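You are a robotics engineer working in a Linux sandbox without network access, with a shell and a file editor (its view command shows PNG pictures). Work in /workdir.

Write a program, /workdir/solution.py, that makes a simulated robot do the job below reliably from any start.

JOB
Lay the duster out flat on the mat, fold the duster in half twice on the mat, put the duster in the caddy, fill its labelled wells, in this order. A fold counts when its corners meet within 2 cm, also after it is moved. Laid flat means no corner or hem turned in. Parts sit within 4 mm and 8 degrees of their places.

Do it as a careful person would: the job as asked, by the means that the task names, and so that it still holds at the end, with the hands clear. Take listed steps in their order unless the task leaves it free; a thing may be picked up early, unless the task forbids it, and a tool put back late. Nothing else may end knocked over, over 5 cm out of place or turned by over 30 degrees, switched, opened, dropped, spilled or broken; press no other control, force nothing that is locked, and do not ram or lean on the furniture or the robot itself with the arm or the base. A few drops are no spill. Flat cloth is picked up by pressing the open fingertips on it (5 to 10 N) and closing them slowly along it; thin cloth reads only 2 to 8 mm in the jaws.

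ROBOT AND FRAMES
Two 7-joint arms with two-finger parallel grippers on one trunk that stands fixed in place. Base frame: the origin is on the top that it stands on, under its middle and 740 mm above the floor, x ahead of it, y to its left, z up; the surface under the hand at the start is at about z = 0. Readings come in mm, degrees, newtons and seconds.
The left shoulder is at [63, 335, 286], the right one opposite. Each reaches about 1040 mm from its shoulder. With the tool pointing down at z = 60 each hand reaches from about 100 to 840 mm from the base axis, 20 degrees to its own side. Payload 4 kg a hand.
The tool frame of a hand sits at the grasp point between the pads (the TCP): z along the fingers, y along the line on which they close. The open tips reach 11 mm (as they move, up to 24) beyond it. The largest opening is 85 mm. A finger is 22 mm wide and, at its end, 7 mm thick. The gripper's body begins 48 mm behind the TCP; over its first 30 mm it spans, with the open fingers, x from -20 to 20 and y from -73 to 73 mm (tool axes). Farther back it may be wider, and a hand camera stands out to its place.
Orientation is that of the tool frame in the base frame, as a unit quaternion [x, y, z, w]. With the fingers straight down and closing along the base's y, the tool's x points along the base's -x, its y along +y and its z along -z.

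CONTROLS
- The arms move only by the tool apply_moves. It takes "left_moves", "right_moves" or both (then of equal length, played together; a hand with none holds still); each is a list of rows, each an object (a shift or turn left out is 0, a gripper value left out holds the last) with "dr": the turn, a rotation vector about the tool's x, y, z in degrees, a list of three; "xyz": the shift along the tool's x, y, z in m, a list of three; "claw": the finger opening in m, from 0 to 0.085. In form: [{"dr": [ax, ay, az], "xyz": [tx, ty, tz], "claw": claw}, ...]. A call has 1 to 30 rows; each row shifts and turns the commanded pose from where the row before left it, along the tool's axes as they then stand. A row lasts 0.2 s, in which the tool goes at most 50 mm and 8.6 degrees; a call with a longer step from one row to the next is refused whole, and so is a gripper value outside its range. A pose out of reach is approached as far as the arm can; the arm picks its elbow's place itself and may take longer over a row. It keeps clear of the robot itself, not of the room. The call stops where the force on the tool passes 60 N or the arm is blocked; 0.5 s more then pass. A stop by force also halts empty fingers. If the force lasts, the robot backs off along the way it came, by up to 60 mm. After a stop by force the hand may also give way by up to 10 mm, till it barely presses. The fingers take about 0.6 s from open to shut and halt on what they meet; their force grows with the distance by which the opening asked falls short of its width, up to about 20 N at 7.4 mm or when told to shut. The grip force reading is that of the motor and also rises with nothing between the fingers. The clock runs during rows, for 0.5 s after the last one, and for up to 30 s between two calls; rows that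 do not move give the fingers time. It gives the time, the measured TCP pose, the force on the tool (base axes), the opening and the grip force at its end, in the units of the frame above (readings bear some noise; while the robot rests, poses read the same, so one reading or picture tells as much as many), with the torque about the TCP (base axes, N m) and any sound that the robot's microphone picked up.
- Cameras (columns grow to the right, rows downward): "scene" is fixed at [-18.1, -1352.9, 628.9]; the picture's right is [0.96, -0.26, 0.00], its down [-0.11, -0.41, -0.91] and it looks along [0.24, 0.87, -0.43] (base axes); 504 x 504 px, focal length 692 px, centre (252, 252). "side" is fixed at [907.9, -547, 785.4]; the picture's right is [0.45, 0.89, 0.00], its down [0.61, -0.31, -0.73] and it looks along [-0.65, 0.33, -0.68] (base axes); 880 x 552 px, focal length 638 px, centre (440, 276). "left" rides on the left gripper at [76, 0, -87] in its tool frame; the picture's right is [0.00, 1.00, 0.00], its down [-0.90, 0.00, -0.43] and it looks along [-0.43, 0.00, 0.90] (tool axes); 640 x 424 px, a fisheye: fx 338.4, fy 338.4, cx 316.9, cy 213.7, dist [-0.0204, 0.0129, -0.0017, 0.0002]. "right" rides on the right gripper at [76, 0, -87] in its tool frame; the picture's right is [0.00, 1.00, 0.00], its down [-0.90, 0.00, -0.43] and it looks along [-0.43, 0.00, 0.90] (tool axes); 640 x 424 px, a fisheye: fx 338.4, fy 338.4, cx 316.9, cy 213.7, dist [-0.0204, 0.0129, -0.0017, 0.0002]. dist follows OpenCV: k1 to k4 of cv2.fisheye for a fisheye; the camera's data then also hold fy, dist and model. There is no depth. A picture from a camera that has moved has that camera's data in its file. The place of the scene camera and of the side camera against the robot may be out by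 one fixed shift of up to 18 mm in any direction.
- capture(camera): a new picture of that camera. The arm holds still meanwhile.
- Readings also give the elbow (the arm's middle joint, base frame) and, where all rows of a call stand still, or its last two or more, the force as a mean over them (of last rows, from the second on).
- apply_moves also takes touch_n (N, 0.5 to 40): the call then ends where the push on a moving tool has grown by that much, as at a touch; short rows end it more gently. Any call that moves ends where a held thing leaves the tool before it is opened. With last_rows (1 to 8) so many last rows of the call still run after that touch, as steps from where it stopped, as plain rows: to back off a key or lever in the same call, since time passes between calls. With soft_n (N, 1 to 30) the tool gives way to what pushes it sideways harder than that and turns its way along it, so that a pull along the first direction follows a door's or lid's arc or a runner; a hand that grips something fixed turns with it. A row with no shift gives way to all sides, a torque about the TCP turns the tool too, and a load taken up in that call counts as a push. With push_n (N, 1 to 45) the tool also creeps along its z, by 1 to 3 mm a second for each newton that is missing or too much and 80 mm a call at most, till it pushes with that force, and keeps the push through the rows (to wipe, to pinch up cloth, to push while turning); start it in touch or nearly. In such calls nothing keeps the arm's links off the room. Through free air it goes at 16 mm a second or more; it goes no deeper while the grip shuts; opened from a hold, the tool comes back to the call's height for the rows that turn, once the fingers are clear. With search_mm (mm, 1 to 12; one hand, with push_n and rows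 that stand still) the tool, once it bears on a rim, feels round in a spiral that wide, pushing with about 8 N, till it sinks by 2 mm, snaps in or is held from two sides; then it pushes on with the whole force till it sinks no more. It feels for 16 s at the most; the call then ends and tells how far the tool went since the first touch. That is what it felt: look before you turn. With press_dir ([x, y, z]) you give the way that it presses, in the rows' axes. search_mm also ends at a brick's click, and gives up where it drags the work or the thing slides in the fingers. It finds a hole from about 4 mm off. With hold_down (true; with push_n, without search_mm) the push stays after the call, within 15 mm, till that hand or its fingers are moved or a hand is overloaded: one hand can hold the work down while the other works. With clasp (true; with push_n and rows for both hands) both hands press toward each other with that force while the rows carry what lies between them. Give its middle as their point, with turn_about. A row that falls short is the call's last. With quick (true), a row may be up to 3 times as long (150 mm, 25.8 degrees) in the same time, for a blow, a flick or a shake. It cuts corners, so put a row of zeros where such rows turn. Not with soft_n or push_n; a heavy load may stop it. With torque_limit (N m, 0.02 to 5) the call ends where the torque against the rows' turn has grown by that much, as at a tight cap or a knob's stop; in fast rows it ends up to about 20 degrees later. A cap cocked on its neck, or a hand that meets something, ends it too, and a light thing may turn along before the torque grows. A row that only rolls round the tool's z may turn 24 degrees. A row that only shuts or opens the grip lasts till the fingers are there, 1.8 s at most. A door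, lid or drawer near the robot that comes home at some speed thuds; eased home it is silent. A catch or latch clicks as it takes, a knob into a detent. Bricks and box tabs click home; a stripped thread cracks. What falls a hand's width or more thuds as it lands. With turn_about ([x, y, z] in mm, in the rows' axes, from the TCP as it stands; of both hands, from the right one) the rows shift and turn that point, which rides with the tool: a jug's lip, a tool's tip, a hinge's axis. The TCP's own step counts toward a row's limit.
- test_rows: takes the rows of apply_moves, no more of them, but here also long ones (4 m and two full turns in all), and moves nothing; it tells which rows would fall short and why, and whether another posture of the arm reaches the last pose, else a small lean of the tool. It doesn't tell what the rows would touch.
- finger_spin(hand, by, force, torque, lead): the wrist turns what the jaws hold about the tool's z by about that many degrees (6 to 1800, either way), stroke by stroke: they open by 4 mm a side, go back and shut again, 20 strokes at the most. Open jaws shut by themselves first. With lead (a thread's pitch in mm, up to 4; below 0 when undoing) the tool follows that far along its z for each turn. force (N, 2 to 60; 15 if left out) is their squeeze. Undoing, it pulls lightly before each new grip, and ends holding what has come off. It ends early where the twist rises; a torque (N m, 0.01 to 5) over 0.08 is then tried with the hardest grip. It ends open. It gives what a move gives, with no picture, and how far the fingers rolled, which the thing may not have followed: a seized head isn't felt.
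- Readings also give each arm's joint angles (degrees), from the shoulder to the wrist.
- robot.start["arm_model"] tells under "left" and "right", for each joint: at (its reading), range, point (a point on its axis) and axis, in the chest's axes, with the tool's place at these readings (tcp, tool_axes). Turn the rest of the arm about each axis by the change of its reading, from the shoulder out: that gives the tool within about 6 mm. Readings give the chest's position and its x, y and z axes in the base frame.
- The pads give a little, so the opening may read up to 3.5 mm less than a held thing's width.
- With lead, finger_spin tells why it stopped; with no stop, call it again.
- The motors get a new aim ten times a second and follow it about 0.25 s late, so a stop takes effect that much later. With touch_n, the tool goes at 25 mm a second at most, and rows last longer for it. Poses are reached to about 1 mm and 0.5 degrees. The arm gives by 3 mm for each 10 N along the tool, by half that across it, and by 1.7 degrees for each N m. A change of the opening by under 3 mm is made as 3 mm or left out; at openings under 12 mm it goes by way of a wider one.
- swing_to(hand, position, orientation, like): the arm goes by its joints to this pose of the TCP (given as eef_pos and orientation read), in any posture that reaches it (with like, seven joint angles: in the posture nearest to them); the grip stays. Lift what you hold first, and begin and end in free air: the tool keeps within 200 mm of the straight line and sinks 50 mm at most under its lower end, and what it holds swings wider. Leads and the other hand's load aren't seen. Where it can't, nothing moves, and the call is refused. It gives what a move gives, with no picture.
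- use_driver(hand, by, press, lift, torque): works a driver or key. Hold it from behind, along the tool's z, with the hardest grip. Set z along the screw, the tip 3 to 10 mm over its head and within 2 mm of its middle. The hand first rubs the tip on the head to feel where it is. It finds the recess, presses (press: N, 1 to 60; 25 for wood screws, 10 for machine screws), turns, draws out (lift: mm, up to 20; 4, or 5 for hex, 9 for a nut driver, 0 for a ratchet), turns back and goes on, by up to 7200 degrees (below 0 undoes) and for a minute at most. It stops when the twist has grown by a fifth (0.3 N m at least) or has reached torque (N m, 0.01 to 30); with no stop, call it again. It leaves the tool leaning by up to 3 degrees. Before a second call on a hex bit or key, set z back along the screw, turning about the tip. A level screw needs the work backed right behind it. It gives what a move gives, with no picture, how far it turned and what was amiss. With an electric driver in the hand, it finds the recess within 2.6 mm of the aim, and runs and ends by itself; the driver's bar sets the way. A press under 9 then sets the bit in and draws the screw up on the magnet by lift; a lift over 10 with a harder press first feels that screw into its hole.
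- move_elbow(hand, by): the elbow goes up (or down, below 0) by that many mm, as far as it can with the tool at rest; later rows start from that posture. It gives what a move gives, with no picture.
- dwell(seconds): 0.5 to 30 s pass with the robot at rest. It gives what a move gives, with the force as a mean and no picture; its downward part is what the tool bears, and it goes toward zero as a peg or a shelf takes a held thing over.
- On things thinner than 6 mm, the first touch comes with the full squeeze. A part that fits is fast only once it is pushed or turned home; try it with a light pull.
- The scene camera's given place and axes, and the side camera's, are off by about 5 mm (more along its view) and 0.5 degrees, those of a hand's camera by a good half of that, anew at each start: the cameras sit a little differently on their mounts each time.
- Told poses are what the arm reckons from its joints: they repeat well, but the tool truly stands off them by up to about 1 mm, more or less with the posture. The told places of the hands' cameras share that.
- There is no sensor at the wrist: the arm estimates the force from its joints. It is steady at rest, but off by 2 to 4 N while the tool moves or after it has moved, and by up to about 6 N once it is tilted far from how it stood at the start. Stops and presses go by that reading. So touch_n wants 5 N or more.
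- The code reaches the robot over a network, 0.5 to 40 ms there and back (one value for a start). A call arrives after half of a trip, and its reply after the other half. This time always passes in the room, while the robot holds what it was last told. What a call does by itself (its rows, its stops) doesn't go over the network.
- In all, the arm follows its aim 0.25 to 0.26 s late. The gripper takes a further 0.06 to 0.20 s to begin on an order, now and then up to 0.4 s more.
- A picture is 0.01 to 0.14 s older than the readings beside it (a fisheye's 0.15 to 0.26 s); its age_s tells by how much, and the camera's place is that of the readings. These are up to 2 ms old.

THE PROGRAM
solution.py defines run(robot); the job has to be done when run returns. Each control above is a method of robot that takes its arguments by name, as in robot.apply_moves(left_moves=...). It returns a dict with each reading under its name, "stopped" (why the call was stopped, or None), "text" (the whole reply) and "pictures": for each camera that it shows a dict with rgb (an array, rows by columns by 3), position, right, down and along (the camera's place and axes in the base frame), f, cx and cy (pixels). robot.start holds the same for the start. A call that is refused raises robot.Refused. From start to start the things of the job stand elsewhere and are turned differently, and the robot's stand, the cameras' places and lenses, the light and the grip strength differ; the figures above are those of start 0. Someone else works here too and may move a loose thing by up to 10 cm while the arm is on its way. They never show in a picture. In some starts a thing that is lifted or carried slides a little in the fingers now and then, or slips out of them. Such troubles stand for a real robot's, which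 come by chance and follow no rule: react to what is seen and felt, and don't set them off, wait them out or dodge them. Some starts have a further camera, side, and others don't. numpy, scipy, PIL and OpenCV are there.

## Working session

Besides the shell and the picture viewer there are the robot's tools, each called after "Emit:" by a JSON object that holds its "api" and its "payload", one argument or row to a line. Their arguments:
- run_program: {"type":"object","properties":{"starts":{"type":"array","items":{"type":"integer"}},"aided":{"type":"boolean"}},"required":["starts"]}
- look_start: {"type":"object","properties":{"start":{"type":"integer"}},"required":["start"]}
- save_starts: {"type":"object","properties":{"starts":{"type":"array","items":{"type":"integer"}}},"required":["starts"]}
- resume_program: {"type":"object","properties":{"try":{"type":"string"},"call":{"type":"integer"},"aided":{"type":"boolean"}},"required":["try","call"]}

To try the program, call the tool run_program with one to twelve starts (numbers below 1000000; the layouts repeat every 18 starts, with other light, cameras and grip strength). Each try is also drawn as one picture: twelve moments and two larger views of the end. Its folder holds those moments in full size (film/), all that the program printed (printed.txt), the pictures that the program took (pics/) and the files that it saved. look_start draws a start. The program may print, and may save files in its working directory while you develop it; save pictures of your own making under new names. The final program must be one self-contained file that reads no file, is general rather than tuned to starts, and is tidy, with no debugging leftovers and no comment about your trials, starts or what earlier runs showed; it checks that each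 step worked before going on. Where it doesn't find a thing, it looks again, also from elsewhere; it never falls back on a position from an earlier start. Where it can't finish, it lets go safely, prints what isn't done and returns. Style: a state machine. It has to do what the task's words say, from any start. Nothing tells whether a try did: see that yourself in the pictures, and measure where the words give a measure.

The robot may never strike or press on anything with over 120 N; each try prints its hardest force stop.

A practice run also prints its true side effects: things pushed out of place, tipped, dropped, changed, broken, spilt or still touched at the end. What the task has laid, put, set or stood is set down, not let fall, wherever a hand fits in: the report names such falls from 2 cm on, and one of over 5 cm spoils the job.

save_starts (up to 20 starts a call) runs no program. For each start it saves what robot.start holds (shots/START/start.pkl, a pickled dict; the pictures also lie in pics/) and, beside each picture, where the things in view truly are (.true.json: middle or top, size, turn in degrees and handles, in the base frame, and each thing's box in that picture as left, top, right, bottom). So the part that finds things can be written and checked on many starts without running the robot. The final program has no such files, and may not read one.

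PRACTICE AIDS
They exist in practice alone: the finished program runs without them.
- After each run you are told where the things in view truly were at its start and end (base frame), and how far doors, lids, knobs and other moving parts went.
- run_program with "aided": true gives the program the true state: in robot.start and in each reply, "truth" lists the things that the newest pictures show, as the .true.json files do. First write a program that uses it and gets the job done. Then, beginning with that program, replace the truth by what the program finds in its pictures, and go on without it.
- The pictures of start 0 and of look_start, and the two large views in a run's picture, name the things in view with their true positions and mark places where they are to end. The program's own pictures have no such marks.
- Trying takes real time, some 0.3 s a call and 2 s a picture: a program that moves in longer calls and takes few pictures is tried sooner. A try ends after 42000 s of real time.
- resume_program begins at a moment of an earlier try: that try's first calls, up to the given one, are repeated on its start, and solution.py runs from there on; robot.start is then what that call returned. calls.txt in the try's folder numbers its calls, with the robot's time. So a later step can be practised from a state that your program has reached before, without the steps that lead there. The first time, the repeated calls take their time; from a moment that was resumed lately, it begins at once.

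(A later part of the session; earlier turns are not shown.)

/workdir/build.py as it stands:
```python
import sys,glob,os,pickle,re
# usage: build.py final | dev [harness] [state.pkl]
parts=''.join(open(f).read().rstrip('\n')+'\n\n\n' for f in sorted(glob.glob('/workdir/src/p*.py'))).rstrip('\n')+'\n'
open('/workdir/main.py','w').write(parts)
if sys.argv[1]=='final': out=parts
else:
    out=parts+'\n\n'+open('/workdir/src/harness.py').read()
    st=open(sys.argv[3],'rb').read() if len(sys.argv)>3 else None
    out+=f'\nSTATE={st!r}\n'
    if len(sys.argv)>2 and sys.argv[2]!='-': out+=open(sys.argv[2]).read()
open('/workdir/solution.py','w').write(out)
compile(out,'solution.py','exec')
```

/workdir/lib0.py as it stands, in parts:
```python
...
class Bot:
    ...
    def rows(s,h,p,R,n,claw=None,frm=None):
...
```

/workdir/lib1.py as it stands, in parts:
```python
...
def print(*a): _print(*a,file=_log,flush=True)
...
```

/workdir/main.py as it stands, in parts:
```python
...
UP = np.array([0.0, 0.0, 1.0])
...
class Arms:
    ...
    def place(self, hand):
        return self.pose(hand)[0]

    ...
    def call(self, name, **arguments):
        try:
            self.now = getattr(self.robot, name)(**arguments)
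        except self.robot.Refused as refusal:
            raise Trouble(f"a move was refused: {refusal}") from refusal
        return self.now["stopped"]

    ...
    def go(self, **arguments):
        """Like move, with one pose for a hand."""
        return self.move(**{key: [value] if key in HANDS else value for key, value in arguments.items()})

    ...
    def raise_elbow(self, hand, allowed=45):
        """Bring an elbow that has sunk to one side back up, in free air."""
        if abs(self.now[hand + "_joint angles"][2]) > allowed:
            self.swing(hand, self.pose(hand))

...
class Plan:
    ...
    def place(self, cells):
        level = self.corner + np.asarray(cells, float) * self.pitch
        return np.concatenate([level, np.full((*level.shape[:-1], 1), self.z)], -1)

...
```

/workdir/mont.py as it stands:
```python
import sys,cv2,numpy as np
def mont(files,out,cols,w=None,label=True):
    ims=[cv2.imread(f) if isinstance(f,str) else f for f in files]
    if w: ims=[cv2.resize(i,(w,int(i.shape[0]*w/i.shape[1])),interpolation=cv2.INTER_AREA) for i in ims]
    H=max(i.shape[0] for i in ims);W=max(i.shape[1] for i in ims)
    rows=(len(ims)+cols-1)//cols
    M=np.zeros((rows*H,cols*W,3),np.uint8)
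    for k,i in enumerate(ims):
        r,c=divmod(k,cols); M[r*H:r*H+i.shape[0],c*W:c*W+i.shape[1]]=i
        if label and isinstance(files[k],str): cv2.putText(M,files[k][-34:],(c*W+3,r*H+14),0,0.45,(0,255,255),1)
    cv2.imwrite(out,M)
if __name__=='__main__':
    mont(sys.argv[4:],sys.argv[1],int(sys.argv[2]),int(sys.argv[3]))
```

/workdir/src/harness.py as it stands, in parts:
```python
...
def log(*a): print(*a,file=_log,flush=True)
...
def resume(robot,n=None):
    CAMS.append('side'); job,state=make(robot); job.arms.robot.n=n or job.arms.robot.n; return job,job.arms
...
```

Emit:
{"api": "run_program", "payload": {
  "starts": [1011,1012,1013,1014,1015,1016,1018,1021,1023,1025]
}}

```text
start 1011: the program ran to its end; ended at 408 s after 223 calls; force stops 0; side effects: none; picture: runs/152_start1011/film.png
truly, at the start (base frame, mm): duster middle [456.0, -515.0, 17.0], its own corners [[326.0, -582.0, 12.0], [513.0, -657.0, 5.0], [578.0, -510.0, 5.0], [387.0, -388.0, 5.0]], 35% lying open; mat top [110.0, -103.0, 2.0], turned 45.0 degrees; caddy top [454.0, -515.0, 4.0], turned 67.0 degrees; caddy middle [469.0, -479.0, 13.0], turned -23.0 degrees; tool oil dropper middle [194.0, -448.0, 54.0], turned -1.0 degrees; polish tin middle [360.0, -206.0, 24.0], turned 28.0 degrees; grease stick middle [229.0, -393.0, 40.0], turned -55.0 degrees; round brush middle [353.0, -293.0, 53.0], turned -21.0 degrees; deep twenty-four socket middle [584.0, -682.0, 33.0], turned -57.0 degrees; spark plug socket middle [641.0, -624.0, 32.0], turned -66.0 degrees; tall socket extension middle [638.0, -740.0, 63.0], turned -75.0 degrees; short thirty-two socket middle [524.0, -744.0, 19.0], turned 151.0 degrees; drive adaptor middle [705.0, -565.0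, 20.0], turned -58.0 degrees; deep twenty-seven socket middle [698.0, -679.0, 33.0], turned -60.0 degrees; deep eighteen socket middle [576.0, -797.0, 33.0], turned 165.0 degrees; short twenty-four socket middle [756.0, -619.0, 19.0], turned 175.0 degrees
truly, at the end (base frame, mm): duster middle [463.0, -514.0, 9.0], its own corners [[422.0, -394.0, 7.0], [426.0, -396.0, 9.0], [424.0, -404.0, 11.0], [420.0, -402.0, 5.0]], 27% lying open; mat top [110.0, -103.0, 2.0], turned 45.0 degrees; caddy top [454.0, -516.0, 4.0], turned 67.0 degrees; caddy middle [470.0, -481.0, 13.0], turned -23.0 degrees; tool oil dropper middle [438.0, -336.0, 58.0], turned -19.0 degrees; polish tin middle [497.0, -362.0, 27.0], turned 4.0 degrees; grease stick middle [553.0, -386.0, 44.0], turned 41.0 degrees; round brush middle [600.0, -407.0, 57.0], turned -34.0 degrees; spark plug socket middle [641.0, -624.0, 32.0], turned -66.0 degrees; deep twenty-four socket middle [584.0, -682.0, 33.0], turned -57.0 degrees; drive adaptor middle [705.0, -565.0, 20.0], turned -58.0 degrees; short thirty-two socket middle [524.0, -744.0, 19.0], turned 151.0 degrees; tall socket extension middle [638.0, -740.0, 63.0], turned -75.0 degrees; deep twenty-seven socket middle [698.0, -679.0, 33.0], turned -60.0 degrees; deep eighteen socket middle [576.0, -797.0, 33.0], turned 165.0 degrees; short twenty-four socket middle [756.0, -619.0, 19.0], turned 175.0 degrees
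park: a move was stopped: stopped in row 20 (right hand): the held thing left the tool; the commanded pose is now the measured one
The job is done.

start 1012: the program ran to its end; ended at 416 s after 225 calls; force stops 0; side effects: none; picture: runs/152_start1012/film.png
truly, at the start (base frame, mm): duster middle [392.0, -526.0, 17.0], its own corners [[246.0, -512.0, 12.0], [364.0, -676.0, 5.0], [498.0, -587.0, 5.0], [402.0, -381.0, 5.0]], 34% lying open; mat top [110.0, -103.0, 2.0], turned 45.0 degrees; caddy top [390.0, -525.0, 4.0], turned 34.0 degrees; caddy middle [423.0, -503.0, 13.0], turned -56.0 degrees; tool oil dropper middle [174.0, -436.0, 54.0], turned -32.0 degrees; polish tin middle [396.0, -255.0, 23.0], turned 71.0 degrees; grease stick middle [266.0, -404.0, 40.0], turned 110.0 degrees; round brush middle [287.0, -322.0, 53.0], turned -50.0 degrees; deep twenty-four socket middle [584.0, -682.0, 33.0], turned -57.0 degrees; short thirty-two socket middle [524.0, -744.0, 19.0], turned 151.0 degrees; spark plug socket middle [641.0, -624.0, 32.0], turned -66.0 degrees; tall socket extension middle [638.0, -740.0, 63.0], turned -75.0 degrees; deep eighteen socket middle [576.0, -797.0, 33.0], turned 165.0 degrees; deep twenty-seven socket middle [698.0, -679.0, 33.0], turned -60.0 degrees; drive adaptor middle [705.0, -565.0, 20.0], turned -58.0 degrees; short twenty-four socket middle [756.0, -619.0, 19.0], turned 175.0 degrees
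truly, at the end (base frame, mm): duster middle [399.0, -527.0, 9.0], its own corners [[428.0, -405.0, 7.0], [428.0, -406.0, 8.0], [420.0, -413.0, 11.0], [426.0, -412.0, 5.0]], 26% lying open; mat top [110.0, -103.0, 2.0], turned 45.0 degrees; caddy top [392.0, -526.0, 4.0], turned 34.0 degrees; caddy middle [424.0, -505.0, 13.0], turned -56.0 degrees; tool oil dropper middle [475.0, -366.0, 58.0], turned -78.0 degrees; polish tin middle [511.0, -419.0, 27.0], turned 50.0 degrees; grease stick middle [545.0, -470.0, 44.0], turned 85.0 degrees; round brush middle [574.0, -512.0, 57.0], turned -99.0 degrees; deep twenty-four socket middle [584.0, -682.0, 33.0], turned -57.0 degrees; short thirty-two socket middle [524.0, -744.0, 19.0], turned 151.0 degrees; spark plug socket middle [641.0, -624.0, 32.0], turned -66.0 degrees; tall socket extension middle [638.0, -740.0, 63.0], turned -75.0 degrees; deep eighteen socket middle [576.0, -797.0, 33.0], turned 165.0 degrees; drive adaptor middle [705.0, -565.0, 20.0], turned -58.0 degrees; deep twenty-seven socket middle [698.0, -679.0, 33.0], turned -60.0 degrees; short twenty-four socket middle [756.0, -619.0, 19.0], turned 175.0 degrees
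park: the polish is not in the hand
The job is done.

start 1013: the program ran to its end; ended at 378 s after 205 calls; force stops 0; side effects: none; picture: runs/152_start1013/film.png
truly, at the start (base frame, mm): duster middle [466.0, -448.0, 17.0], its own corners [[320.0, -467.0, 12.0], [471.0, -601.0, 5.0], [582.0, -484.0, 5.0], [443.0, -305.0, 5.0]], 35% lying open; mat top [110.0, -103.0, 2.0], turned 45.0 degrees; caddy top [464.0, -447.0, 4.0], turned 47.0 degrees; caddy middle [490.0, -419.0, 13.0], turned -43.0 degrees; tool oil dropper middle [228.0, -455.0, 54.0], turned -172.0 degrees; polish tin middle [323.0, -252.0, 24.0], turned -44.0 degrees; grease stick middle [263.0, -380.0, 40.0], turned 171.0 degrees; round brush middle [295.0, -304.0, 53.0], turned -50.0 degrees; spark plug socket middle [641.0, -623.0, 32.0], turned -66.0 degrees; deep twenty-four socket middle [585.0, -682.0, 33.0], turned -57.0 degrees; drive adaptor middle [705.0, -565.0, 20.0], turned -58.0 degrees; short thirty-two socket middle [524.0, -744.0, 19.0], turned 151.0 degrees; tall socket extension middle [639.0, -740.0, 63.0], turned -75.0 degrees; deep twenty-seven socket middle [699.0, -679.0, 33.0], turned -60.0 degrees; deep eighteen socket middle [576.0, -797.0, 33.0], turned 165.0 degrees; short twenty-four socket middle [756.0, -619.0, 19.0], turned 175.0 degrees
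truly, at the end (base frame, mm): duster middle [472.0, -437.0, 9.0], its own corners [[462.0, -313.0, 6.0], [461.0, -313.0, 8.0], [460.0, -316.0, 10.0], [458.0, -325.0, 5.0]], 26% lying open; mat top [110.0, -103.0, 2.0], turned 45.0 degrees; caddy top [462.0, -446.0, 4.0], turned 47.0 degrees; caddy middle [489.0, -417.0, 13.0], turned -43.0 degrees; tool oil dropper middle [507.0, -270.0, 58.0], turned 169.0 degrees; polish tin middle [554.0, -314.0, 27.0], turned -56.0 degrees; grease stick middle [599.0, -355.0, 44.0], turned -125.0 degrees; round brush middle [636.0, -391.0, 57.0], turned -101.0 degrees; spark plug socket middle [641.0, -623.0, 32.0], turned -66.0 degrees; deep twenty-four socket middle [585.0, -682.0, 33.0], turned -57.0 degrees; drive adaptor middle [705.0, -565.0, 20.0], turned -58.0 degrees; short thirty-two socket middle [524.0, -744.0, 19.0], turned 151.0 degrees; tall socket extension middle [639.0, -740.0, 63.0], turned -75.0 degrees; deep twenty-seven socket middle [699.0, -679.0, 33.0], turned -60.0 degrees; short twenty-four socket middle [756.0, -619.0, 19.0], turned 175.0 degrees; deep eighteen socket middle [576.0, -797.0, 33.0], turned 165.0 degrees
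The job is done.

start 1014: the program ran to its end; ended at 399 s after 222 calls; force stops 0; side effects: none; picture: runs/152_start1014/film.png
truly, at the start (base frame, mm): duster middle [397.0, -514.0, 17.0], its own corners [[255.0, -551.0, 12.0], [421.0, -664.0, 5.0], [517.0, -535.0, 5.0], [356.0, -374.0, 5.0]], 35% lying open; caddy top [394.0, -513.0, 4.0], turned 54.0 degrees; caddy middle [417.0, -481.0, 13.0], turned -36.0 degrees; tool oil dropper middle [256.0, -383.0, 54.0], turned 10.0 degrees; polish tin middle [415.0, -163.0, 24.0], turned 163.0 degrees; grease stick middle [164.0, -302.0, 42.0], turned 2.0 degrees; round brush middle [323.0, -303.0, 53.0], turned -28.0 degrees; short thirty-two socket middle [524.0, -744.0, 19.0], turned 151.0 degrees; deep twenty-four socket middle [584.0, -682.0, 33.0], turned -57.0 degrees; tall socket extension middle [638.0, -740.0, 63.0], turned -75.0 degrees; spark plug socket middle [641.0, -624.0, 32.0], turned -66.0 degrees; deep eighteen socket middle [576.0, -797.0, 33.0], turned 165.0 degrees; deep twenty-seven socket middle [698.0, -679.0, 33.0], turned -60.0 degrees; drive adaptor middle [705.0, -565.0, 20.0], turned -58.0 degrees; short twenty-four socket middle [756.0, -619.0, 19.0], turned 175.0 degrees
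truly, at the end (base frame, mm): duster middle [401.0, -511.0, 9.0], its own corners [[388.0, -386.0, 5.0], [387.0, -388.0, 7.0], [387.0, -395.0, 10.0], [378.0, -395.0, 5.0]], 26% lying open; mat top [110.0, -103.0, 2.0], turned 45.0 degrees; caddy top [396.0, -515.0, 4.0], turned 54.0 degrees; caddy middle [419.0, -484.0, 13.0], turned -36.0 degrees; tool oil dropper middle [420.0, -336.0, 58.0], turned -10.0 degrees; polish tin middle [471.0, -373.0, 27.0], turned 154.0 degrees; grease stick middle [520.0, -410.0, 44.0], turned 82.0 degrees; round brush middle [562.0, -440.0, 57.0], turned -80.0 degrees; deep twenty-four socket middle [584.0, -682.0, 33.0], turned -57.0 degrees; spark plug socket middle [641.0, -624.0, 32.0], turned -66.0 degrees; short thirty-two socket middle [524.0, -744.0, 19.0], turned 151.0 degrees; tall socket extension middle [638.0, -740.0, 63.0], turned -75.0 degrees; drive adaptor middle [705.0, -565.0, 20.0], turned -58.0 degrees; deep eighteen socket middle [576.0, -797.0, 33.0], turned 165.0 degrees; deep twenty-seven socket middle [698.0, -679.0, 33.0], turned -60.0 degrees; short twenty-four socket middle [756.0, -619.0, 19.0], turned 175.0 degrees
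The job is done.

start 1015: the program ran to its end; ended at 361 s after 201 calls; force stops 0; side effects: none; picture: runs/152_start1015/film.png
truly, at the start (base frame, mm): duster middle [437.0, -494.0, 17.0], its own corners [[291.0, -505.0, 12.0], [434.0, -647.0, 5.0], [551.0, -537.0, 5.0], [423.0, -349.0, 5.0]], 35% lying open; mat top [110.0, -103.0, 2.0], turned 45.0 degrees; caddy top [435.0, -493.0, 4.0], turned 44.0 degrees; caddy middle [463.0, -466.0, 13.0], turned -46.0 degrees; tool oil dropper middle [218.0, -432.0, 54.0], turned 139.0 degrees; polish tin middle [372.0, -196.0, 24.0], turned -146.0 degrees; grease stick middle [393.0, -261.0, 40.0], turned 37.0 degrees; round brush middle [272.0, -324.0, 53.0], turned -59.0 degrees; deep twenty-four socket middle [584.0, -682.0, 33.0], turned -57.0 degrees; spark plug socket middle [641.0, -624.0, 32.0], turned -66.0 degrees; short thirty-two socket middle [524.0, -744.0, 19.0], turned 151.0 degrees; tall socket extension middle [638.0, -740.0, 63.0], turned -75.0 degrees; drive adaptor middle [705.0, -565.0, 20.0], turned -58.0 degrees; deep twenty-seven socket middle [698.0, -679.0, 33.0], turned -60.0 degrees; deep eighteen socket middle [576.0, -797.0, 33.0], turned 165.0 degrees; short twenty-four socket middle [756.0, -619.0, 19.0], turned 175.0 degrees
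truly, at the end (base frame, mm): duster middle [444.0, -489.0, 9.0], its own corners [[447.0, -364.0, 6.0], [446.0, -362.0, 8.0], [441.0, -370.0, 11.0], [448.0, -375.0, 5.0]], 27% lying open; mat top [110.0, -103.0, 2.0], turned 45.0 degrees; caddy top [435.0, -493.0, 4.0], turned 44.0 degrees; caddy middle [463.0, -466.0, 13.0], turned -46.0 degrees; tool oil dropper middle [489.0, -321.0, 58.0], turned -30.0 degrees; polish tin middle [534.0, -367.0, 27.0], turned -160.0 degrees; grease stick middle [576.0, -412.0, 44.0], turned -2.0 degrees; round brush middle [611.0, -447.0, 57.0], turned -89.0 degrees; deep twenty-four socket middle [584.0, -682.0, 33.0], turned -57.0 degrees; spark plug socket middle [641.0, -624.0, 32.0], turned -66.0 degrees; short thirty-two socket middle [524.0, -744.0, 19.0], turned 151.0 degrees; drive adaptor middle [705.0, -565.0, 20.0], turned -58.0 degrees; tall socket extension middle [638.0, -740.0, 63.0], turned -75.0 degrees; deep twenty-seven socket middle [698.0, -679.0, 33.0], turned -60.0 degrees; deep eighteen socket middle [576.0, -797.0, 33.0], turned 165.0 degrees; short twenty-four socket middle [756.0, -619.0, 19.0], turned 175.0 degrees
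The job is done.

start 1016: the program ran to its end; ended at 422 s after 226 calls; force stops 0; side effects: none; picture: runs/152_start1016/film.png
truly, at the start (base frame, mm): duster middle [383.0, -504.0, 17.0], its own corners [[239.0, -530.0, 12.0], [396.0, -656.0, 5.0], [501.0, -534.0, 5.0], [354.0, -361.0, 5.0]], 35% lying open; mat top [110.0, -103.0, 2.0], turned 45.0 degrees; caddy top [381.0, -503.0, 4.0], turned 50.0 degrees; caddy middle [406.0, -473.0, 13.0], turned -40.0 degrees; tool oil dropper middle [200.0, -438.0, 54.0], turned -49.0 degrees; polish tin middle [222.0, -360.0, 23.0], turned 78.0 degrees; grease stick middle [164.0, -401.0, 40.0], turned -56.0 degrees; round brush middle [325.0, -264.0, 53.0], turned -43.0 degrees; deep twenty-four socket middle [584.0, -682.0, 33.0], turned -57.0 degrees; short thirty-two socket middle [524.0, -744.0, 19.0], turned 151.0 degrees; spark plug socket middle [641.0, -624.0, 32.0], turned -66.0 degrees; tall socket extension middle [638.0, -740.0, 63.0], turned -75.0 degrees; deep eighteen socket middle [576.0, -797.0, 33.0], turned 165.0 degrees; deep twenty-seven socket middle [698.0, -679.0, 33.0], turned -60.0 degrees; drive adaptor middle [705.0, -565.0, 20.0], turned -58.0 degrees; short twenty-four socket middle [756.0, -619.0, 19.0], turned 175.0 degrees
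truly, at the end (base frame, mm): duster middle [388.0, -501.0, 9.0], its own corners [[381.0, -373.0, 7.0], [390.0, -396.0, 17.0], [378.0, -385.0, 20.0], [384.0, -384.0, 5.0]], 26% lying open; mat top [110.0, -103.0, 2.0], turned 45.0 degrees; caddy top [381.0, -503.0, 4.0], turned 50.0 degrees; caddy middle [406.0, -473.0, 13.0], turned -40.0 degrees; tool oil dropper middle [418.0, -326.0, 58.0], turned -62.0 degrees; polish tin middle [465.0, -366.0, 27.0], turned 156.0 degrees; grease stick middle [512.0, -405.0, 44.0], turned 152.0 degrees; round brush middle [551.0, -438.0, 57.0], turned -73.0 degrees; deep twenty-four socket middle [584.0, -682.0, 33.0], turned -57.0 degrees; spark plug socket middle [641.0, -624.0, 32.0], turned -66.0 degrees; short thirty-two socket middle [524.0, -744.0, 19.0], turned 151.0 degrees; tall socket extension middle [638.0, -740.0, 63.0], turned -75.0 degrees; drive adaptor middle [705.0, -565.0, 20.0], turned -58.0 degrees; deep eighteen socket middle [576.0, -797.0, 33.0], turned 165.0 degrees; deep twenty-seven socket middle [698.0, -679.0, 33.0], turned -60.0 degrees; short twenty-four socket middle [756.0, -619.0, 19.0], turned 175.0 degrees
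park: a move was stopped: stopped in row 15 (right hand): the held thing left the tool; the commanded pose is now the measured one
The job is done.

start 1018: the program ran to its end; ended at 473 s after 256 calls; force stops 0; side effects: none; picture: runs/152_start1018/film.png
truly, at the start (base frame, mm): duster middle [475.0, -422.0, 17.0], its own corners [[329.0, -411.0, 12.0], [450.0, -572.0, 5.0], [582.0, -480.0, 5.0], [482.0, -276.0, 5.0]], 34% lying open; mat top [110.0, -103.0, 2.0], turned 45.0 degrees; caddy top [473.0, -420.0, 4.0], turned 36.0 degrees; caddy middle [505.0, -398.0, 13.0], turned -54.0 degrees; tool oil dropper middle [239.0, -440.0, 54.0], turned -92.0 degrees; polish tin middle [356.0, -237.0, 23.0], turned -18.0 degrees; grease stick middle [458.0, -188.0, 40.0], turned -69.0 degrees; round brush middle [283.0, -365.0, 53.0], turned -75.0 degrees; deep twenty-four socket middle [584.0, -682.0, 33.0], turned -57.0 degrees; short thirty-two socket middle [524.0, -744.0, 19.0], turned 151.0 degrees; spark plug socket middle [641.0, -624.0, 32.0], turned -66.0 degrees; tall socket extension middle [638.0, -740.0, 63.0], turned -75.0 degrees; deep eighteen socket middle [576.0, -797.0, 33.0], turned 165.0 degrees; drive adaptor middle [705.0, -565.0, 20.0], turned -58.0 degrees; deep twenty-seven socket middle [698.0, -679.0, 33.0], turned -60.0 degrees; short twenty-four socket middle [756.0, -619.0, 19.0], turned 175.0 degrees
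truly, at the end (base frame, mm): duster middle [480.0, -417.0, 9.0], its own corners [[499.0, -289.0, 7.0], [506.0, -297.0, 9.0], [494.0, -305.0, 12.0], [495.0, -297.0, 5.0]], 26% lying open; mat top [110.0, -103.0, 2.0], turned 45.0 degrees; caddy top [473.0, -420.0, 4.0], turned 35.0 degrees; caddy middle [505.0, -398.0, 13.0], turned -55.0 degrees; tool oil dropper middle [553.0, -258.0, 58.0], turned -108.0 degrees; polish tin middle [591.0, -310.0, 27.0], turned -47.0 degrees; grease stick middle [625.0, -358.0, 44.0], turned -97.0 degrees; round brush middle [510.0, -128.0, 53.0], turned 105.0 degrees
park: the polish is not in the hand
fill: the brush is not where it was
park: a move fell short of its pose
recover: a move fell short of its pose
recover: a move fell short of its pose
recover: a move fell short of its pose
recover: a move fell short of its pose
recover: a move fell short of its pose
Not done: put the brush in its well.

start 1021: the program ran to its end; ended at 389 s after 191 calls; force stops 0; side effects: none; picture: runs/152_start1021/film.png
truly, at the start (base frame, mm): duster middle [440.0, -480.0, 17.0], its own corners [[293.0, -486.0, 12.0], [431.0, -633.0, 5.0], [552.0, -527.0, 5.0], [430.0, -335.0, 5.0]], 35% lying open; mat top [110.0, -103.0, 2.0], turned 45.0 degrees; caddy top [438.0, -479.0, 4.0], turned 42.0 degrees; caddy middle [467.0, -453.0, 13.0], turned -48.0 degrees; tool oil dropper middle [213.0, -437.0, 54.0], turned 8.0 degrees; polish tin middle [357.0, -204.0, 24.0], turned -16.0 degrees; grease stick middle [252.0, -367.0, 40.0], turned -11.0 degrees; round brush middle [354.0, -316.0, 53.0], turned -47.0 degrees; deep twenty-four socket middle [585.0, -682.0, 33.0], turned -57.0 degrees; short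 thirty-two socket middle [524.0, -744.0, 19.0], turned 151.0 degrees; spark plug socket middle [641.0, -623.0, 32.0], turned -66.0 degrees; tall socket extension middle [639.0, -740.0, 63.0], turned -75.0 degrees; deep eighteen socket middle [576.0, -797.0, 33.0], turned 165.0 degrees; deep twenty-seven socket middle [699.0, -679.0, 33.0], turned -60.0 degrees; drive adaptor middle [705.0, -565.0, 20.0], turned -58.0 degrees; short twenty-four socket middle [756.0, -619.0, 19.0], turned 175.0 degrees
truly, at the end (base frame, mm): duster middle [218.0, -122.0, 8.0], its own corners [[44.0, -22.0, 3.0], [179.0, -341.0, 3.0], [434.0, -184.0, 1.0], [210.0, 97.0, 3.0]], 73% lying open; mat top [110.0, -103.0, 2.0], turned 45.0 degrees; caddy top [438.0, -479.0, 4.0], turned 42.0 degrees; caddy middle [467.0, -453.0, 13.0], turned -48.0 degrees; tool oil dropper middle [596.0, -144.0, 54.0], turned -22.0 degrees; polish tin middle [716.0, -328.0, 23.0], turned -19.0 degrees; grease stick middle [646.0, -193.0, 40.0], turned 109.0 degrees; round brush middle [698.0, -245.0, 53.0], turned -47.0 degrees
fold_once: the duster slid in the fingers
lay_anew: the duster's corners cannot be reached
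lay_anew: the duster's corners cannot be reached
lay_anew: the duster's corners cannot be reached
lay_anew: the duster's corners cannot be reached
lay_anew: the duster's corners cannot be reached
Not done: lay the duster flat, fold it once, fold it again, put it in the caddy, put the oil in its well, put the polish in its well, put the grease in its well, put the brush in its well.

start 1023: the program ran to its end; ended at 394 s after 224 calls; force stops 0; side effects: none; picture: runs/152_start1023/film.png
truly, at the start (base frame, mm): duster middle [387.0, -528.0, 17.0], its own corners [[241.0, -531.0, 12.0], [377.0, -680.0, 5.0], [499.0, -575.0, 5.0], [379.0, -382.0, 5.0]], 34% lying open; mat top [110.0, -103.0, 2.0], turned 45.0 degrees; caddy top [385.0, -526.0, 4.0], turned 41.0 degrees; caddy middle [414.0, -501.0, 13.0], turned -49.0 degrees; tool oil dropper middle [220.0, -458.0, 54.0], turned -64.0 degrees; polish tin middle [426.0, -239.0, 23.0], turned 106.0 degrees; grease stick middle [262.0, -380.0, 40.0], turned -72.0 degrees; round brush middle [301.0, -332.0, 53.0], turned -40.0 degrees; deep twenty-four socket middle [584.0, -682.0, 33.0], turned -57.0 degrees; short thirty-two socket middle [524.0, -744.0, 19.0], turned 151.0 degrees; spark plug socket middle [641.0, -624.0, 32.0], turned -66.0 degrees; tall socket extension middle [638.0, -740.0, 63.0], turned -75.0 degrees; deep eighteen socket middle [576.0, -797.0, 33.0], turned 165.0 degrees; deep twenty-seven socket middle [698.0, -679.0, 33.0], turned -60.0 degrees; drive adaptor middle [705.0, -565.0, 20.0], turned -58.0 degrees; short twenty-four socket middle [756.0, -619.0, 19.0], turned 175.0 degrees
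truly, at the end (base frame, mm): duster middle [398.0, -526.0, 9.0], its own corners [[414.0, -402.0, 7.0], [411.0, -402.0, 7.0], [404.0, -408.0, 10.0], [411.0, -408.0, 5.0]], 26% lying open; mat top [110.0, -103.0, 2.0], turned 45.0 degrees; caddy top [389.0, -523.0, 4.0], turned 41.0 degrees; caddy middle [418.0, -498.0, 13.0], turned -49.0 degrees; tool oil dropper middle [453.0, -354.0, 58.0], turned -88.0 degrees; polish tin middle [494.0, -403.0, 27.0], turned 88.0 degrees; grease stick middle [534.0, -449.0, 44.0], turned -97.0 degrees; round brush middle [567.0, -488.0, 57.0], turned -111.0 degrees; deep twenty-four socket middle [584.0, -682.0, 33.0], turned -57.0 degrees; short thirty-two socket middle [524.0, -744.0, 19.0], turned 151.0 degrees; spark plug socket middle [641.0, -624.0, 32.0], turned -66.0 degrees; tall socket extension middle [638.0, -740.0, 63.0], turned -75.0 degrees; deep eighteen socket middle [576.0, -797.0, 33.0], turned 165.0 degrees; drive adaptor middle [705.0, -565.0, 20.0], turned -58.0 degrees; deep twenty-seven socket middle [698.0, -679.0, 33.0], turned -60.0 degrees; short twenty-four socket middle [756.0, -619.0, 19.0], turned 175.0 degrees
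fill: the polish is not in the hand
The job is done.

start 1025: the program ran to its end; ended at 368 s after 203 calls; force stops 0; side effects: none; picture: runs/152_start1025/film.png
truly, at the start (base frame, mm): duster middle [392.0, -500.0, 17.0], its own corners [[250.0, -464.0, 12.0], [342.0, -644.0, 5.0], [488.0, -575.0, 5.0], [424.0, -357.0, 5.0]], 35% lying open; mat top [110.0, -103.0, 2.0], turned 45.0 degrees; caddy top [391.0, -498.0, 4.0], turned 26.0 degrees; caddy middle [426.0, -481.0, 13.0], turned -64.0 degrees; tool oil dropper middle [174.0, -446.0, 54.0], turned -126.0 degrees; polish tin middle [429.0, -174.0, 23.0], turned 28.0 degrees; grease stick middle [225.0, -372.0, 40.0], turned 145.0 degrees; round brush middle [353.0, -272.0, 53.0], turned -18.0 degrees; deep twenty-four socket middle [585.0, -682.0, 33.0], turned -57.0 degrees; short thirty-two socket middle [524.0, -744.0, 19.0], turned 151.0 degrees; tall socket extension middle [639.0, -740.0, 63.0], turned -75.0 degrees; spark plug socket middle [641.0, -623.0, 32.0], turned -66.0 degrees; deep eighteen socket middle [576.0, -797.0, 33.0], turned 165.0 degrees; deep twenty-seven socket middle [699.0, -679.0, 33.0], turned -60.0 degrees; drive adaptor middle [705.0, -565.0, 20.0], turned -58.0 degrees; short twenty-four socket middle [756.0, -619.0, 19.0], turned 175.0 degrees
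truly, at the end (base frame, mm): duster middle [404.0, -491.0, 9.0], its own corners [[439.0, -373.0, 6.0], [444.0, -371.0, 7.0], [435.0, -375.0, 11.0], [434.0, -382.0, 5.0]], 27% lying open; mat top [110.0, -103.0, 2.0], turned 45.0 degrees; caddy top [393.0, -495.0, 4.0], turned 25.0 degrees; caddy middle [428.0, -478.0, 13.0], turned -65.0 degrees; tool oil dropper middle [499.0, -347.0, 58.0], turned -179.0 degrees; polish tin middle [527.0, -406.0, 27.0], turned 8.0 degrees; grease stick middle [553.0, -461.0, 44.0], turned -97.0 degrees; round brush middle [575.0, -508.0, 57.0], turned -60.0 degrees; deep twenty-four socket middle [585.0, -682.0, 33.0], turned -57.0 degrees; spark plug socket middle [641.0, -623.0, 32.0], turned -66.0 degrees; short thirty-two socket middle [524.0, -744.0, 19.0], turned 151.0 degrees; tall socket extension middle [639.0, -740.0, 63.0], turned -75.0 degrees; drive adaptor middle [705.0, -565.0, 20.0], turned -58.0 degrees; deep eighteen socket middle [576.0, -797.0, 33.0], turned 165.0 degrees; deep twenty-seven socket middle [699.0, -679.0, 33.0], turned -60.0 degrees; short twenty-four socket middle [756.0, -619.0, 19.0], turned 175.0 degrees
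The job is done.
```

```bash
cd /workdir && ls runs/152_start1018 runs/152_start1018/film; tail -32 runs/152_start1018/calls.txt | cut -c1-100; ls runs/152_start1018/pics | tail -22
```

```text
runs/152_start1018:
calls.txt
film
film.png
pics
printed.txt
solution.py

runs/152_start1018/film:
00_0s.png
01_26s.png
02_45s.png
03_75s.png
04_96s.png
05_128s.png
06_160s.png
07_212s.png
08_262s.png
09_330s.png
10_387s.png
11_473s.png
225 439.3 s apply_moves
226 440.7 s apply_moves
227 440.7 s capture
228 447.4 s apply_moves
229 447.4 s capture
230 449.0 s apply_moves
231 451.1 s apply_moves
232 452.7 s apply_moves
233 453.6 s apply_moves
234 455.2 s apply_moves
235 456.5 s apply_moves
236 457.2 s apply_moves
237 458.5 s apply_moves
238 459.2 s apply_moves
239 460.1 s apply_moves
240 460.9 s apply_moves
241 461.6 s apply_moves
242 462.3 s apply_moves
243 463.3 s apply_moves
244 464.0 s apply_moves
245 464.7 s apply_moves
246 465.4 s apply_moves
247 466.4 s apply_moves
248 467.1 s apply_moves
249 467.8 s apply_moves
250 468.6 s apply_moves
251 469.5 s apply_moves
252 470.2 s apply_moves
253 471.0 s apply_moves
254 471.7 s apply_moves
255 472.6 s apply_moves
256 473.4 s apply_moves
225_right.json
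225_right.png
232_right.json
232_right.png
238_right.json
238_right.png
240_right.json
240_right.png
242_right.json
242_right.png
244_right.json
244_right.png
250_right.json
250_right.png
252_right.json
252_right.png
259_right.json
259_right.png
264_right.json
264_right.png
266_right.json
266_right.png
```

View /workdir/runs/152_start1018/film.png

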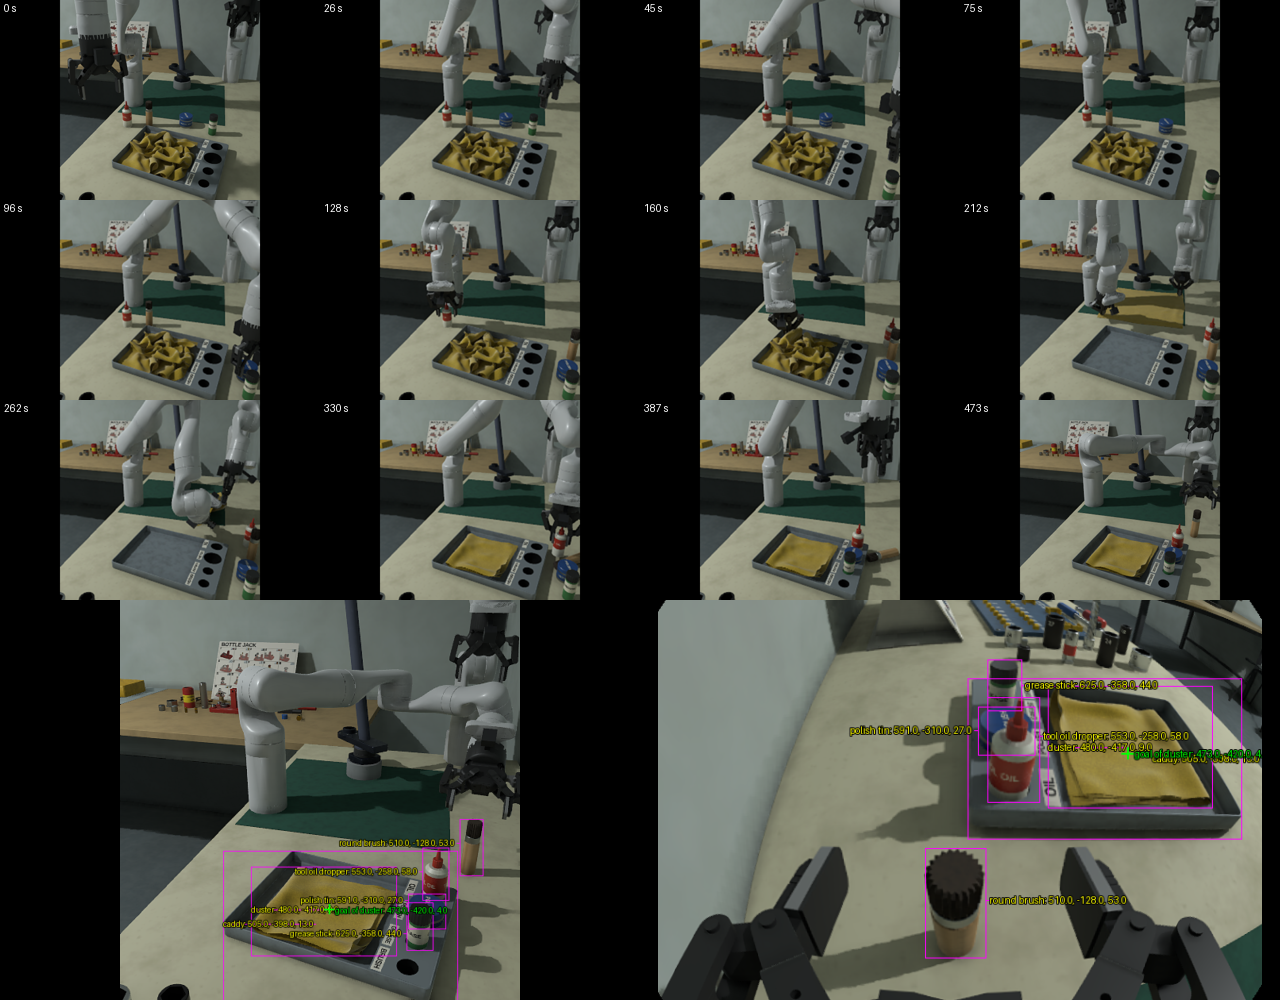

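```bash
cd /workdir && grep -n capture runs/152_start1018/calls.txt | tail -28 | awk '{printf "%s %s; ", $1,$2}'; echo; python mont.py a.png 4 400 $(ls runs/152_start1018/pics/*right.png | tail -26 | head -16); cat > x3.py <<'E'
@guarded
def run(robot):
    job,arms=resume(robot,int(open('/dev/null').read() or 256))
    log({k:v for k,v in robot.start.items() if k.startswith('right')})
    log(robot.start['text'][:600])
    try: arms.go(right=(arms.place('right')+UP*30,None),slack=60)
    except Trouble as t: log(t)
    arms.call('move_elbow',hand='right',by=300)
    arms.go(right=(arms.place('right')+UP*30,None),slack=60)
    arms.raise_elbow('right',20)
E
python build.py dev x3.py $(ls runs/151_start46/state_*_fill.pkl | tail -1)
```

```text
121:121 258.6; 126:126 270.4; 128:128 274.8; 136:136 288.1; 138:138 291.3; 147:147 312.5; 150:150 317.5; 155:155 324.8; 157:157 329.6; 159:159 332.0; 166:166 340.4; 171:171 349.0; 173:173 350.8; 175:175 353.2; 182:182 361.5; 187:187 369.4; 189:189 371.7; 191:191 374.1; 198:198 382.2; 203:203 389.9; 205:205 394.5; 207:207 397.7; 209:209 401.3; 214:214 410.8; 216:216 423.3; 222:222 431.3; 227:227 440.7; 229:229 447.4; 
```

View /workdir/a.png

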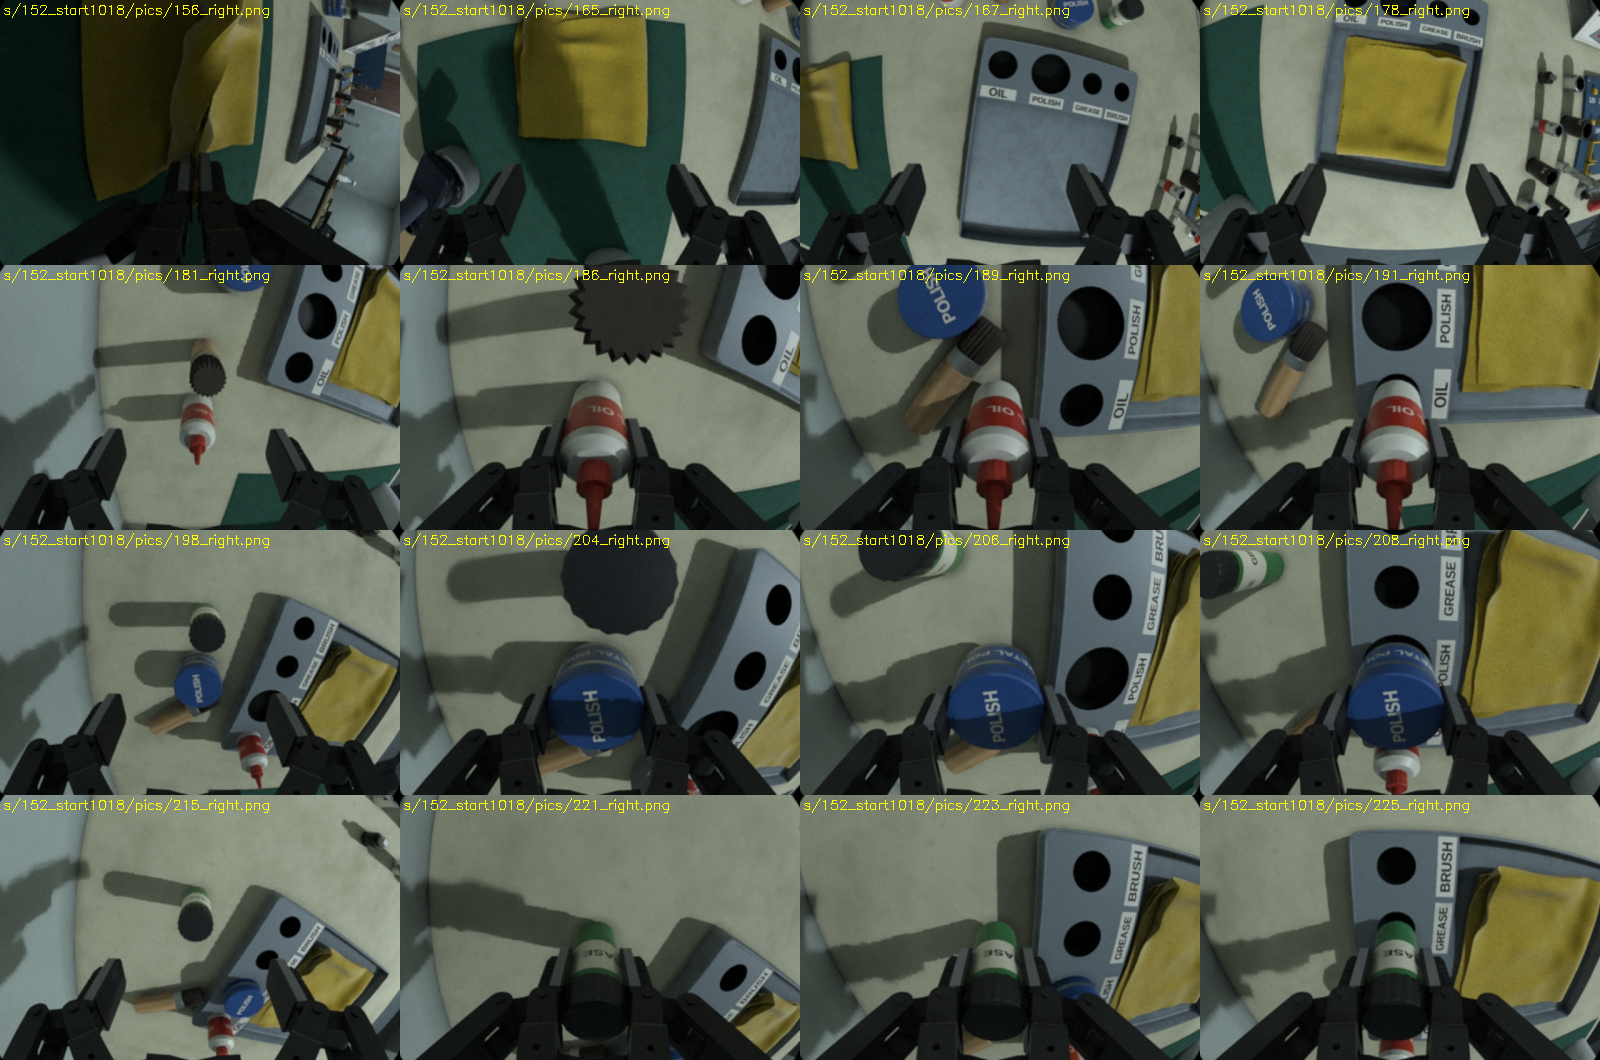

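Emit:
{"api": "resume_program", "payload": {
  "try": "152_start1018",
  "call": 240
}}

```text
start 1018: the program ran to its end; ended at 463 s after 4 calls; force stops 0; side effects: none; picture: runs/153_start1018/film.png
truly, at the start (base frame, mm): duster middle [475.0, -422.0, 17.0], its own corners [[329.0, -411.0, 12.0], [450.0, -572.0, 5.0], [582.0, -480.0, 5.0], [482.0, -276.0, 5.0]], 34% lying open; mat top [110.0, -103.0, 2.0], turned 45.0 degrees; caddy top [473.0, -420.0, 4.0], turned 36.0 degrees; caddy middle [505.0, -398.0, 13.0], turned -54.0 degrees; tool oil dropper middle [239.0, -440.0, 54.0], turned -92.0 degrees; polish tin middle [356.0, -237.0, 23.0], turned -18.0 degrees; grease stick middle [458.0, -188.0, 40.0], turned -69.0 degrees; round brush middle [283.0, -365.0, 53.0], turned -75.0 degrees; deep twenty-four socket middle [584.0, -682.0, 33.0], turned -57.0 degrees; short thirty-two socket middle [524.0, -744.0, 19.0], turned 151.0 degrees; spark plug socket middle [641.0, -624.0, 32.0], turned -66.0 degrees; tall socket extension middle [638.0, -740.0, 63.0], turned -75.0 degrees; deep eighteen socket middle [576.0, -797.0, 33.0], turned 165.0 degrees; drive adaptor middle [705.0, -565.0, 20.0], turned -58.0 degrees; deep twenty-seven socket middle [698.0, -679.0, 33.0], turned -60.0 degrees; short twenty-four socket middle [756.0, -619.0, 19.0], turned 175.0 degrees
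truly, at the end (base frame, mm): duster middle [480.0, -417.0, 9.0], its own corners [[499.0, -289.0, 7.0], [506.0, -297.0, 9.0], [494.0, -305.0, 12.0], [495.0, -297.0, 5.0]], 26% lying open; mat top [110.0, -103.0, 2.0], turned 45.0 degrees; caddy top [473.0, -420.0, 4.0], turned 35.0 degrees; caddy middle [505.0, -398.0, 13.0], turned -55.0 degrees; tool oil dropper middle [553.0, -258.0, 58.0], turned -108.0 degrees; polish tin middle [591.0, -310.0, 27.0], turned -47.0 degrees; grease stick middle [625.0, -358.0, 44.0], turned -97.0 degrees; round brush middle [510.0, -128.0, 53.0], turned 105.0 degrees
```

```bash
cd /workdir && cat runs/153_start1018/log.txt | cut -c1-420 | head -50
```

```text
{'right_eef_pos': [499.1, -114.5, 125.3], 'right_orientation': [0.752, -0.367, 0.492, 0.238], 'right_wrist_force': [-1.5, -0.5, -1.2], 'right_torque': [0.05, -0.09, -0.11], 'right_finger_gap': 85.2, 'right_grip_force': 0.0, 'right_joint angles': [98.4, 95.9, 93.3, 94.4, -35.4, 61.2, -71.3], 'right_elbow': [11.0, 85.0, 236.0], 'right hand out of reach, approached as far as the arm can': 'row 1 (row 1: the arm would me
clock: 460.9
left_eef_pos: [249.6, 137.8, 299.6]
left_orientation: [0.924, -0.383, -0.002, -0.001]
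left_wrist_force: [1.0, -1.0, -1.4]
left_torque: [0.01, 0.24, 0.11]
left_finger_gap: 85.2
left_grip_force: 0.2
left_joint angles: [33.2, -3.6, -10.9, 111.4, -0.8, 72.3, 1.2]
left_elbow: [40.0, 350.0, 705.9]
right_eef_pos: [499.1, -114.5, 125.3]
right_orientation: [0.752, -0.367, 0.492, 0.238]
right_wrist_force: [-1.5, -0.5, -1.2]
right_torque: [0.05, -0.09, -0.11]
right_finger_gap: 85.2
right_grip_force: 0.0
right_joint angles: [98.4, 95.9, 93.3, 94.4, -35.4, 61.2, -71.3]
right_elbow: [11.0, 85.0
#257 t=461.6 ap r [283.3 267.  125.3] F=[-0.6 -1.3 -1.2] gap=85.2 J=[ 98  96  93  94 -35  61 -71] 
     > right hand out of reach, approached as far as the arm can: row 1 (row 1: the arm would meet the other arm; short by 30.0 mm and 0.0 degrees) right joints allow a turn about the tool's z of: [0.0, 0.0]
#258 t=462.4 mo r [283.3 267.  125.3] F=[-0.7 -1.4 -1.2] gap=85.2 J=[ 98  96  93  94 -35  61 -71] 
     > right hand out of reach, approached as far as the arm can: row 1
#259 t=463.1 ap r [283.3 267.  125.3] F=[-0.6 -1.3 -1.2] gap=85.2 J=[ 98  96  93  94 -35  61 -71] 
     > right hand out of reach, approached as far as the arm can: row 1 (row 1: the arm would meet the other arm; short by 30.0 mm and 0.0 degrees) right joints allow a turn about the tool's z of: [0.0, 0.0]
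REFUSED swing_to it found no way there; nothing moved
Traceback (most recent call last):
  File "solution.py", line 180, in call
    self.now = getattr(self.robot, name)(**arguments)
               ~~~~~~~~~~~~~~~~~~~~~~~~~^^^^^^^^^^^^^
  File "solution.py", line 1827, in f
    try: L=getattr(s.r,name)(**kw)
           ~~~~~~~~~~~~~~~~~^^^^^^
Refused: it found no way there; nothing moved

The above exception was the direct cause of the following exception:

Traceback (most recent call last):
  File "solution.py", line 1920, in run
    try: f(robot)
         ~^^^^^^^
  File "solution.py", line 1934, in run
    arms.raise_elbow('right',20)
    ~~~~~~~~~~~~~~~~^^^^^^^^^^^^
  File "solution.py", line 312, in raise_elbow
    self.swing(hand, self.pose(hand))
```

```bash
cd /workdir && cat > elb.py <<'E'
import sys,re,glob,numpy as np
for d in sorted(sum((glob.glob(f'runs/{a}_*') for a in sys.argv[1:]),[])):
    st=None; rows=[]
    def fl():
        if st and st[0] in('park','fill') and rows:
            J=np.array([r[1] for r in rows])
            if np.abs(J[:,2]).max()>55 or J[:,5].min()<8 or np.abs(J[:,4]).max()>50:
                i=np.abs(J[:,2]).argmax(); print(d[5:],st,'J6min',J[:,5].min(),'worst',rows[i][0],J[i],'last',rows[-1][0],J[-1])
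    try: L=open(d+'/log.txt')
    except: continue
    for l in L:
        if l.startswith('=='): fl(); w=l.split(); st=(w[1],w[4] if len(w)>4 else ''); rows=[]
        m=re.match(r'#\d+ t=\S+ \w\w r \[([^\]]*)\].*J=\[([^\]]*)\]',l)
        if m: rows.append((np.array(m[1].split(),float).round().astype(int),np.array(m[2].split(),int)))
E
python elb.py 139 141 143 144 150 151 | cut -c1-200
```

```text
141_start0 ('park', '51') J6min 34 worst [348 318 156] [ -4  40 -47  97  56  48 115] last [348 318 156] [ -4  40 -47  97  56  48 115]
141_start1 ('park', '68') J6min 29 worst [377 313 155] [ -3  42 -40  86  38  54 138] last [377 313 155] [ -3  42 -40  86  38  54 138]
141_start17 ('park', '37') J6min 34 worst [445 314 155] [  4  51 -39  70  52  75  70] last [445 314 155] [  4  51 -39  70  52  75  70]
141_start6 ('park', '53') J6min 42 worst [361 317 155] [ 25  47 -24  78  52  76  55] last [361 317 155] [ 25  47 -24  78  52  76  55]
141_start7 ('park', '11') J6min 23 worst [231 165 155] [-14  36 -63 111  38  57   2] last [589 268 155] [-1 56 -2 45  2 80 67]
141_start7 ('park', '51') J6min 30 worst [373 314 155] [  5  36 -30  95  44  43 119] last [373 314 155] [  5  36 -30  95  44  43 119]
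143_start0 ('park', '54') J6min 34 worst [337 302 155] [ -5  39 -49 101  57  47 112] last [337 302 155] [ -5  39 -49 101  57  47 112]
143_start14 ('park', '71') J6min 43 worst [ 306 -144  154] [ -2  22  35 124  -9  66  15] last [372 315 155] [ 16  49  26  73 -50  81 -53]
143_start19 ('park', '197') J6min 102 worst [594 276 179] [ -6  66  36  30 -62 102 -67] last [594 276 179] [ -6  66  36  30 -62 102 -67]
143_start19 ('park', '199') J6min 114 worst [591 277 179] [-11  76  49   2 -78 114 -72] last [591 277 179] [-11  76  49   2 -78 114 -72]
143_start19 ('park', '244') J6min 102 worst [592 276 180] [ -7  66  29  30 -56 102 -68] last [592 276 180] [ -7  66  29  30 -56 102 -68]
143_start19 ('park', '246') J6min 114 worst [590 277 180] [-11  76  31   2 -60 114 -72] last [590 277 180] [-11  76  31   2 -60 114 -72]
143_start23 ('park', '105') J6min 9 worst [497 271  53] [-16  79 -59  38  35  94  90] last [496 270 155] [-15  72 -59  33  31 104  90]
143_start23 ('park', '118') J6min 72 worst [530 302  93] [-37  94 -80  44  17  79  96] last [528 302 155] [-37  89 -80  46  14  80  92]
143_start28 ('park', '197') J6min 62 worst [527 239 167] [  19   48   36   66  -27   74 -111] last [506 316 155] [  57   74   35   83   68   63 -147]
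143_start29 ('park', '39') J6min 28 worst [420 316 156] [ -1  54 -48  66  47  80  63] last [420 316 156] [ -1  54 -48  66  47  80  63]
144_start0 ('park', '55') J6min 34 worst [344 309 152] [ -4  40 -48 100  58  46 111] last [344 309 152] [ -4  40 -48 100  58  46 111]
144_start36 ('park', '51') J6min 34 worst [346 312 154] [ -3  39 -46  98  54  46 115] last [346 312 154] [ -3  39 -46  98  54  46 115]
144_start43 ('park', '11') J6min 23 worst [231 167 156] [-14  36 -63 111  38  57   1] last [588 266 154] [-1 56 -3 45  2 79 68]
144_start43 ('park', '51') J6min 30 worst [372 313 156] [  4  36 -32  96  44  43 119] last [372 313 156] [  4  36 -32  96  44  43 119]
144_start44 ('park', '51') J6min 25 worst [352 314 156] [ 10  33 -28 104  59  36  98] last [352 314 156] [ 10  33 -28 104  59  36  98]
150_start38 ('park', '85') J6min -5 worst [339  93 167] [  0  29 -16 100  12  68   5] last [343 174  63] [ 23  31   9 131  37  -5 -28]
150_start38 ('park', '103') J6min -75 worst [368 297 185] [-15  42 -34 138   5 -56  24] last [368 297 185] [-15  42 -34 138   5 -56  24]
151_start51 ('park', '74') J6min -52 worst [370 315 156] [ 66  45  37 128 -39 -34 -12] last [370 315 156] [ 66  45  37 128 -39 -34 -12]
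151_start55 ('park', '52') J6min 35 worst [378 310 153] [-12  46 -57  95  61  53 118] last [378 310 153] [-12  46 -57  95  61  53 118]
```

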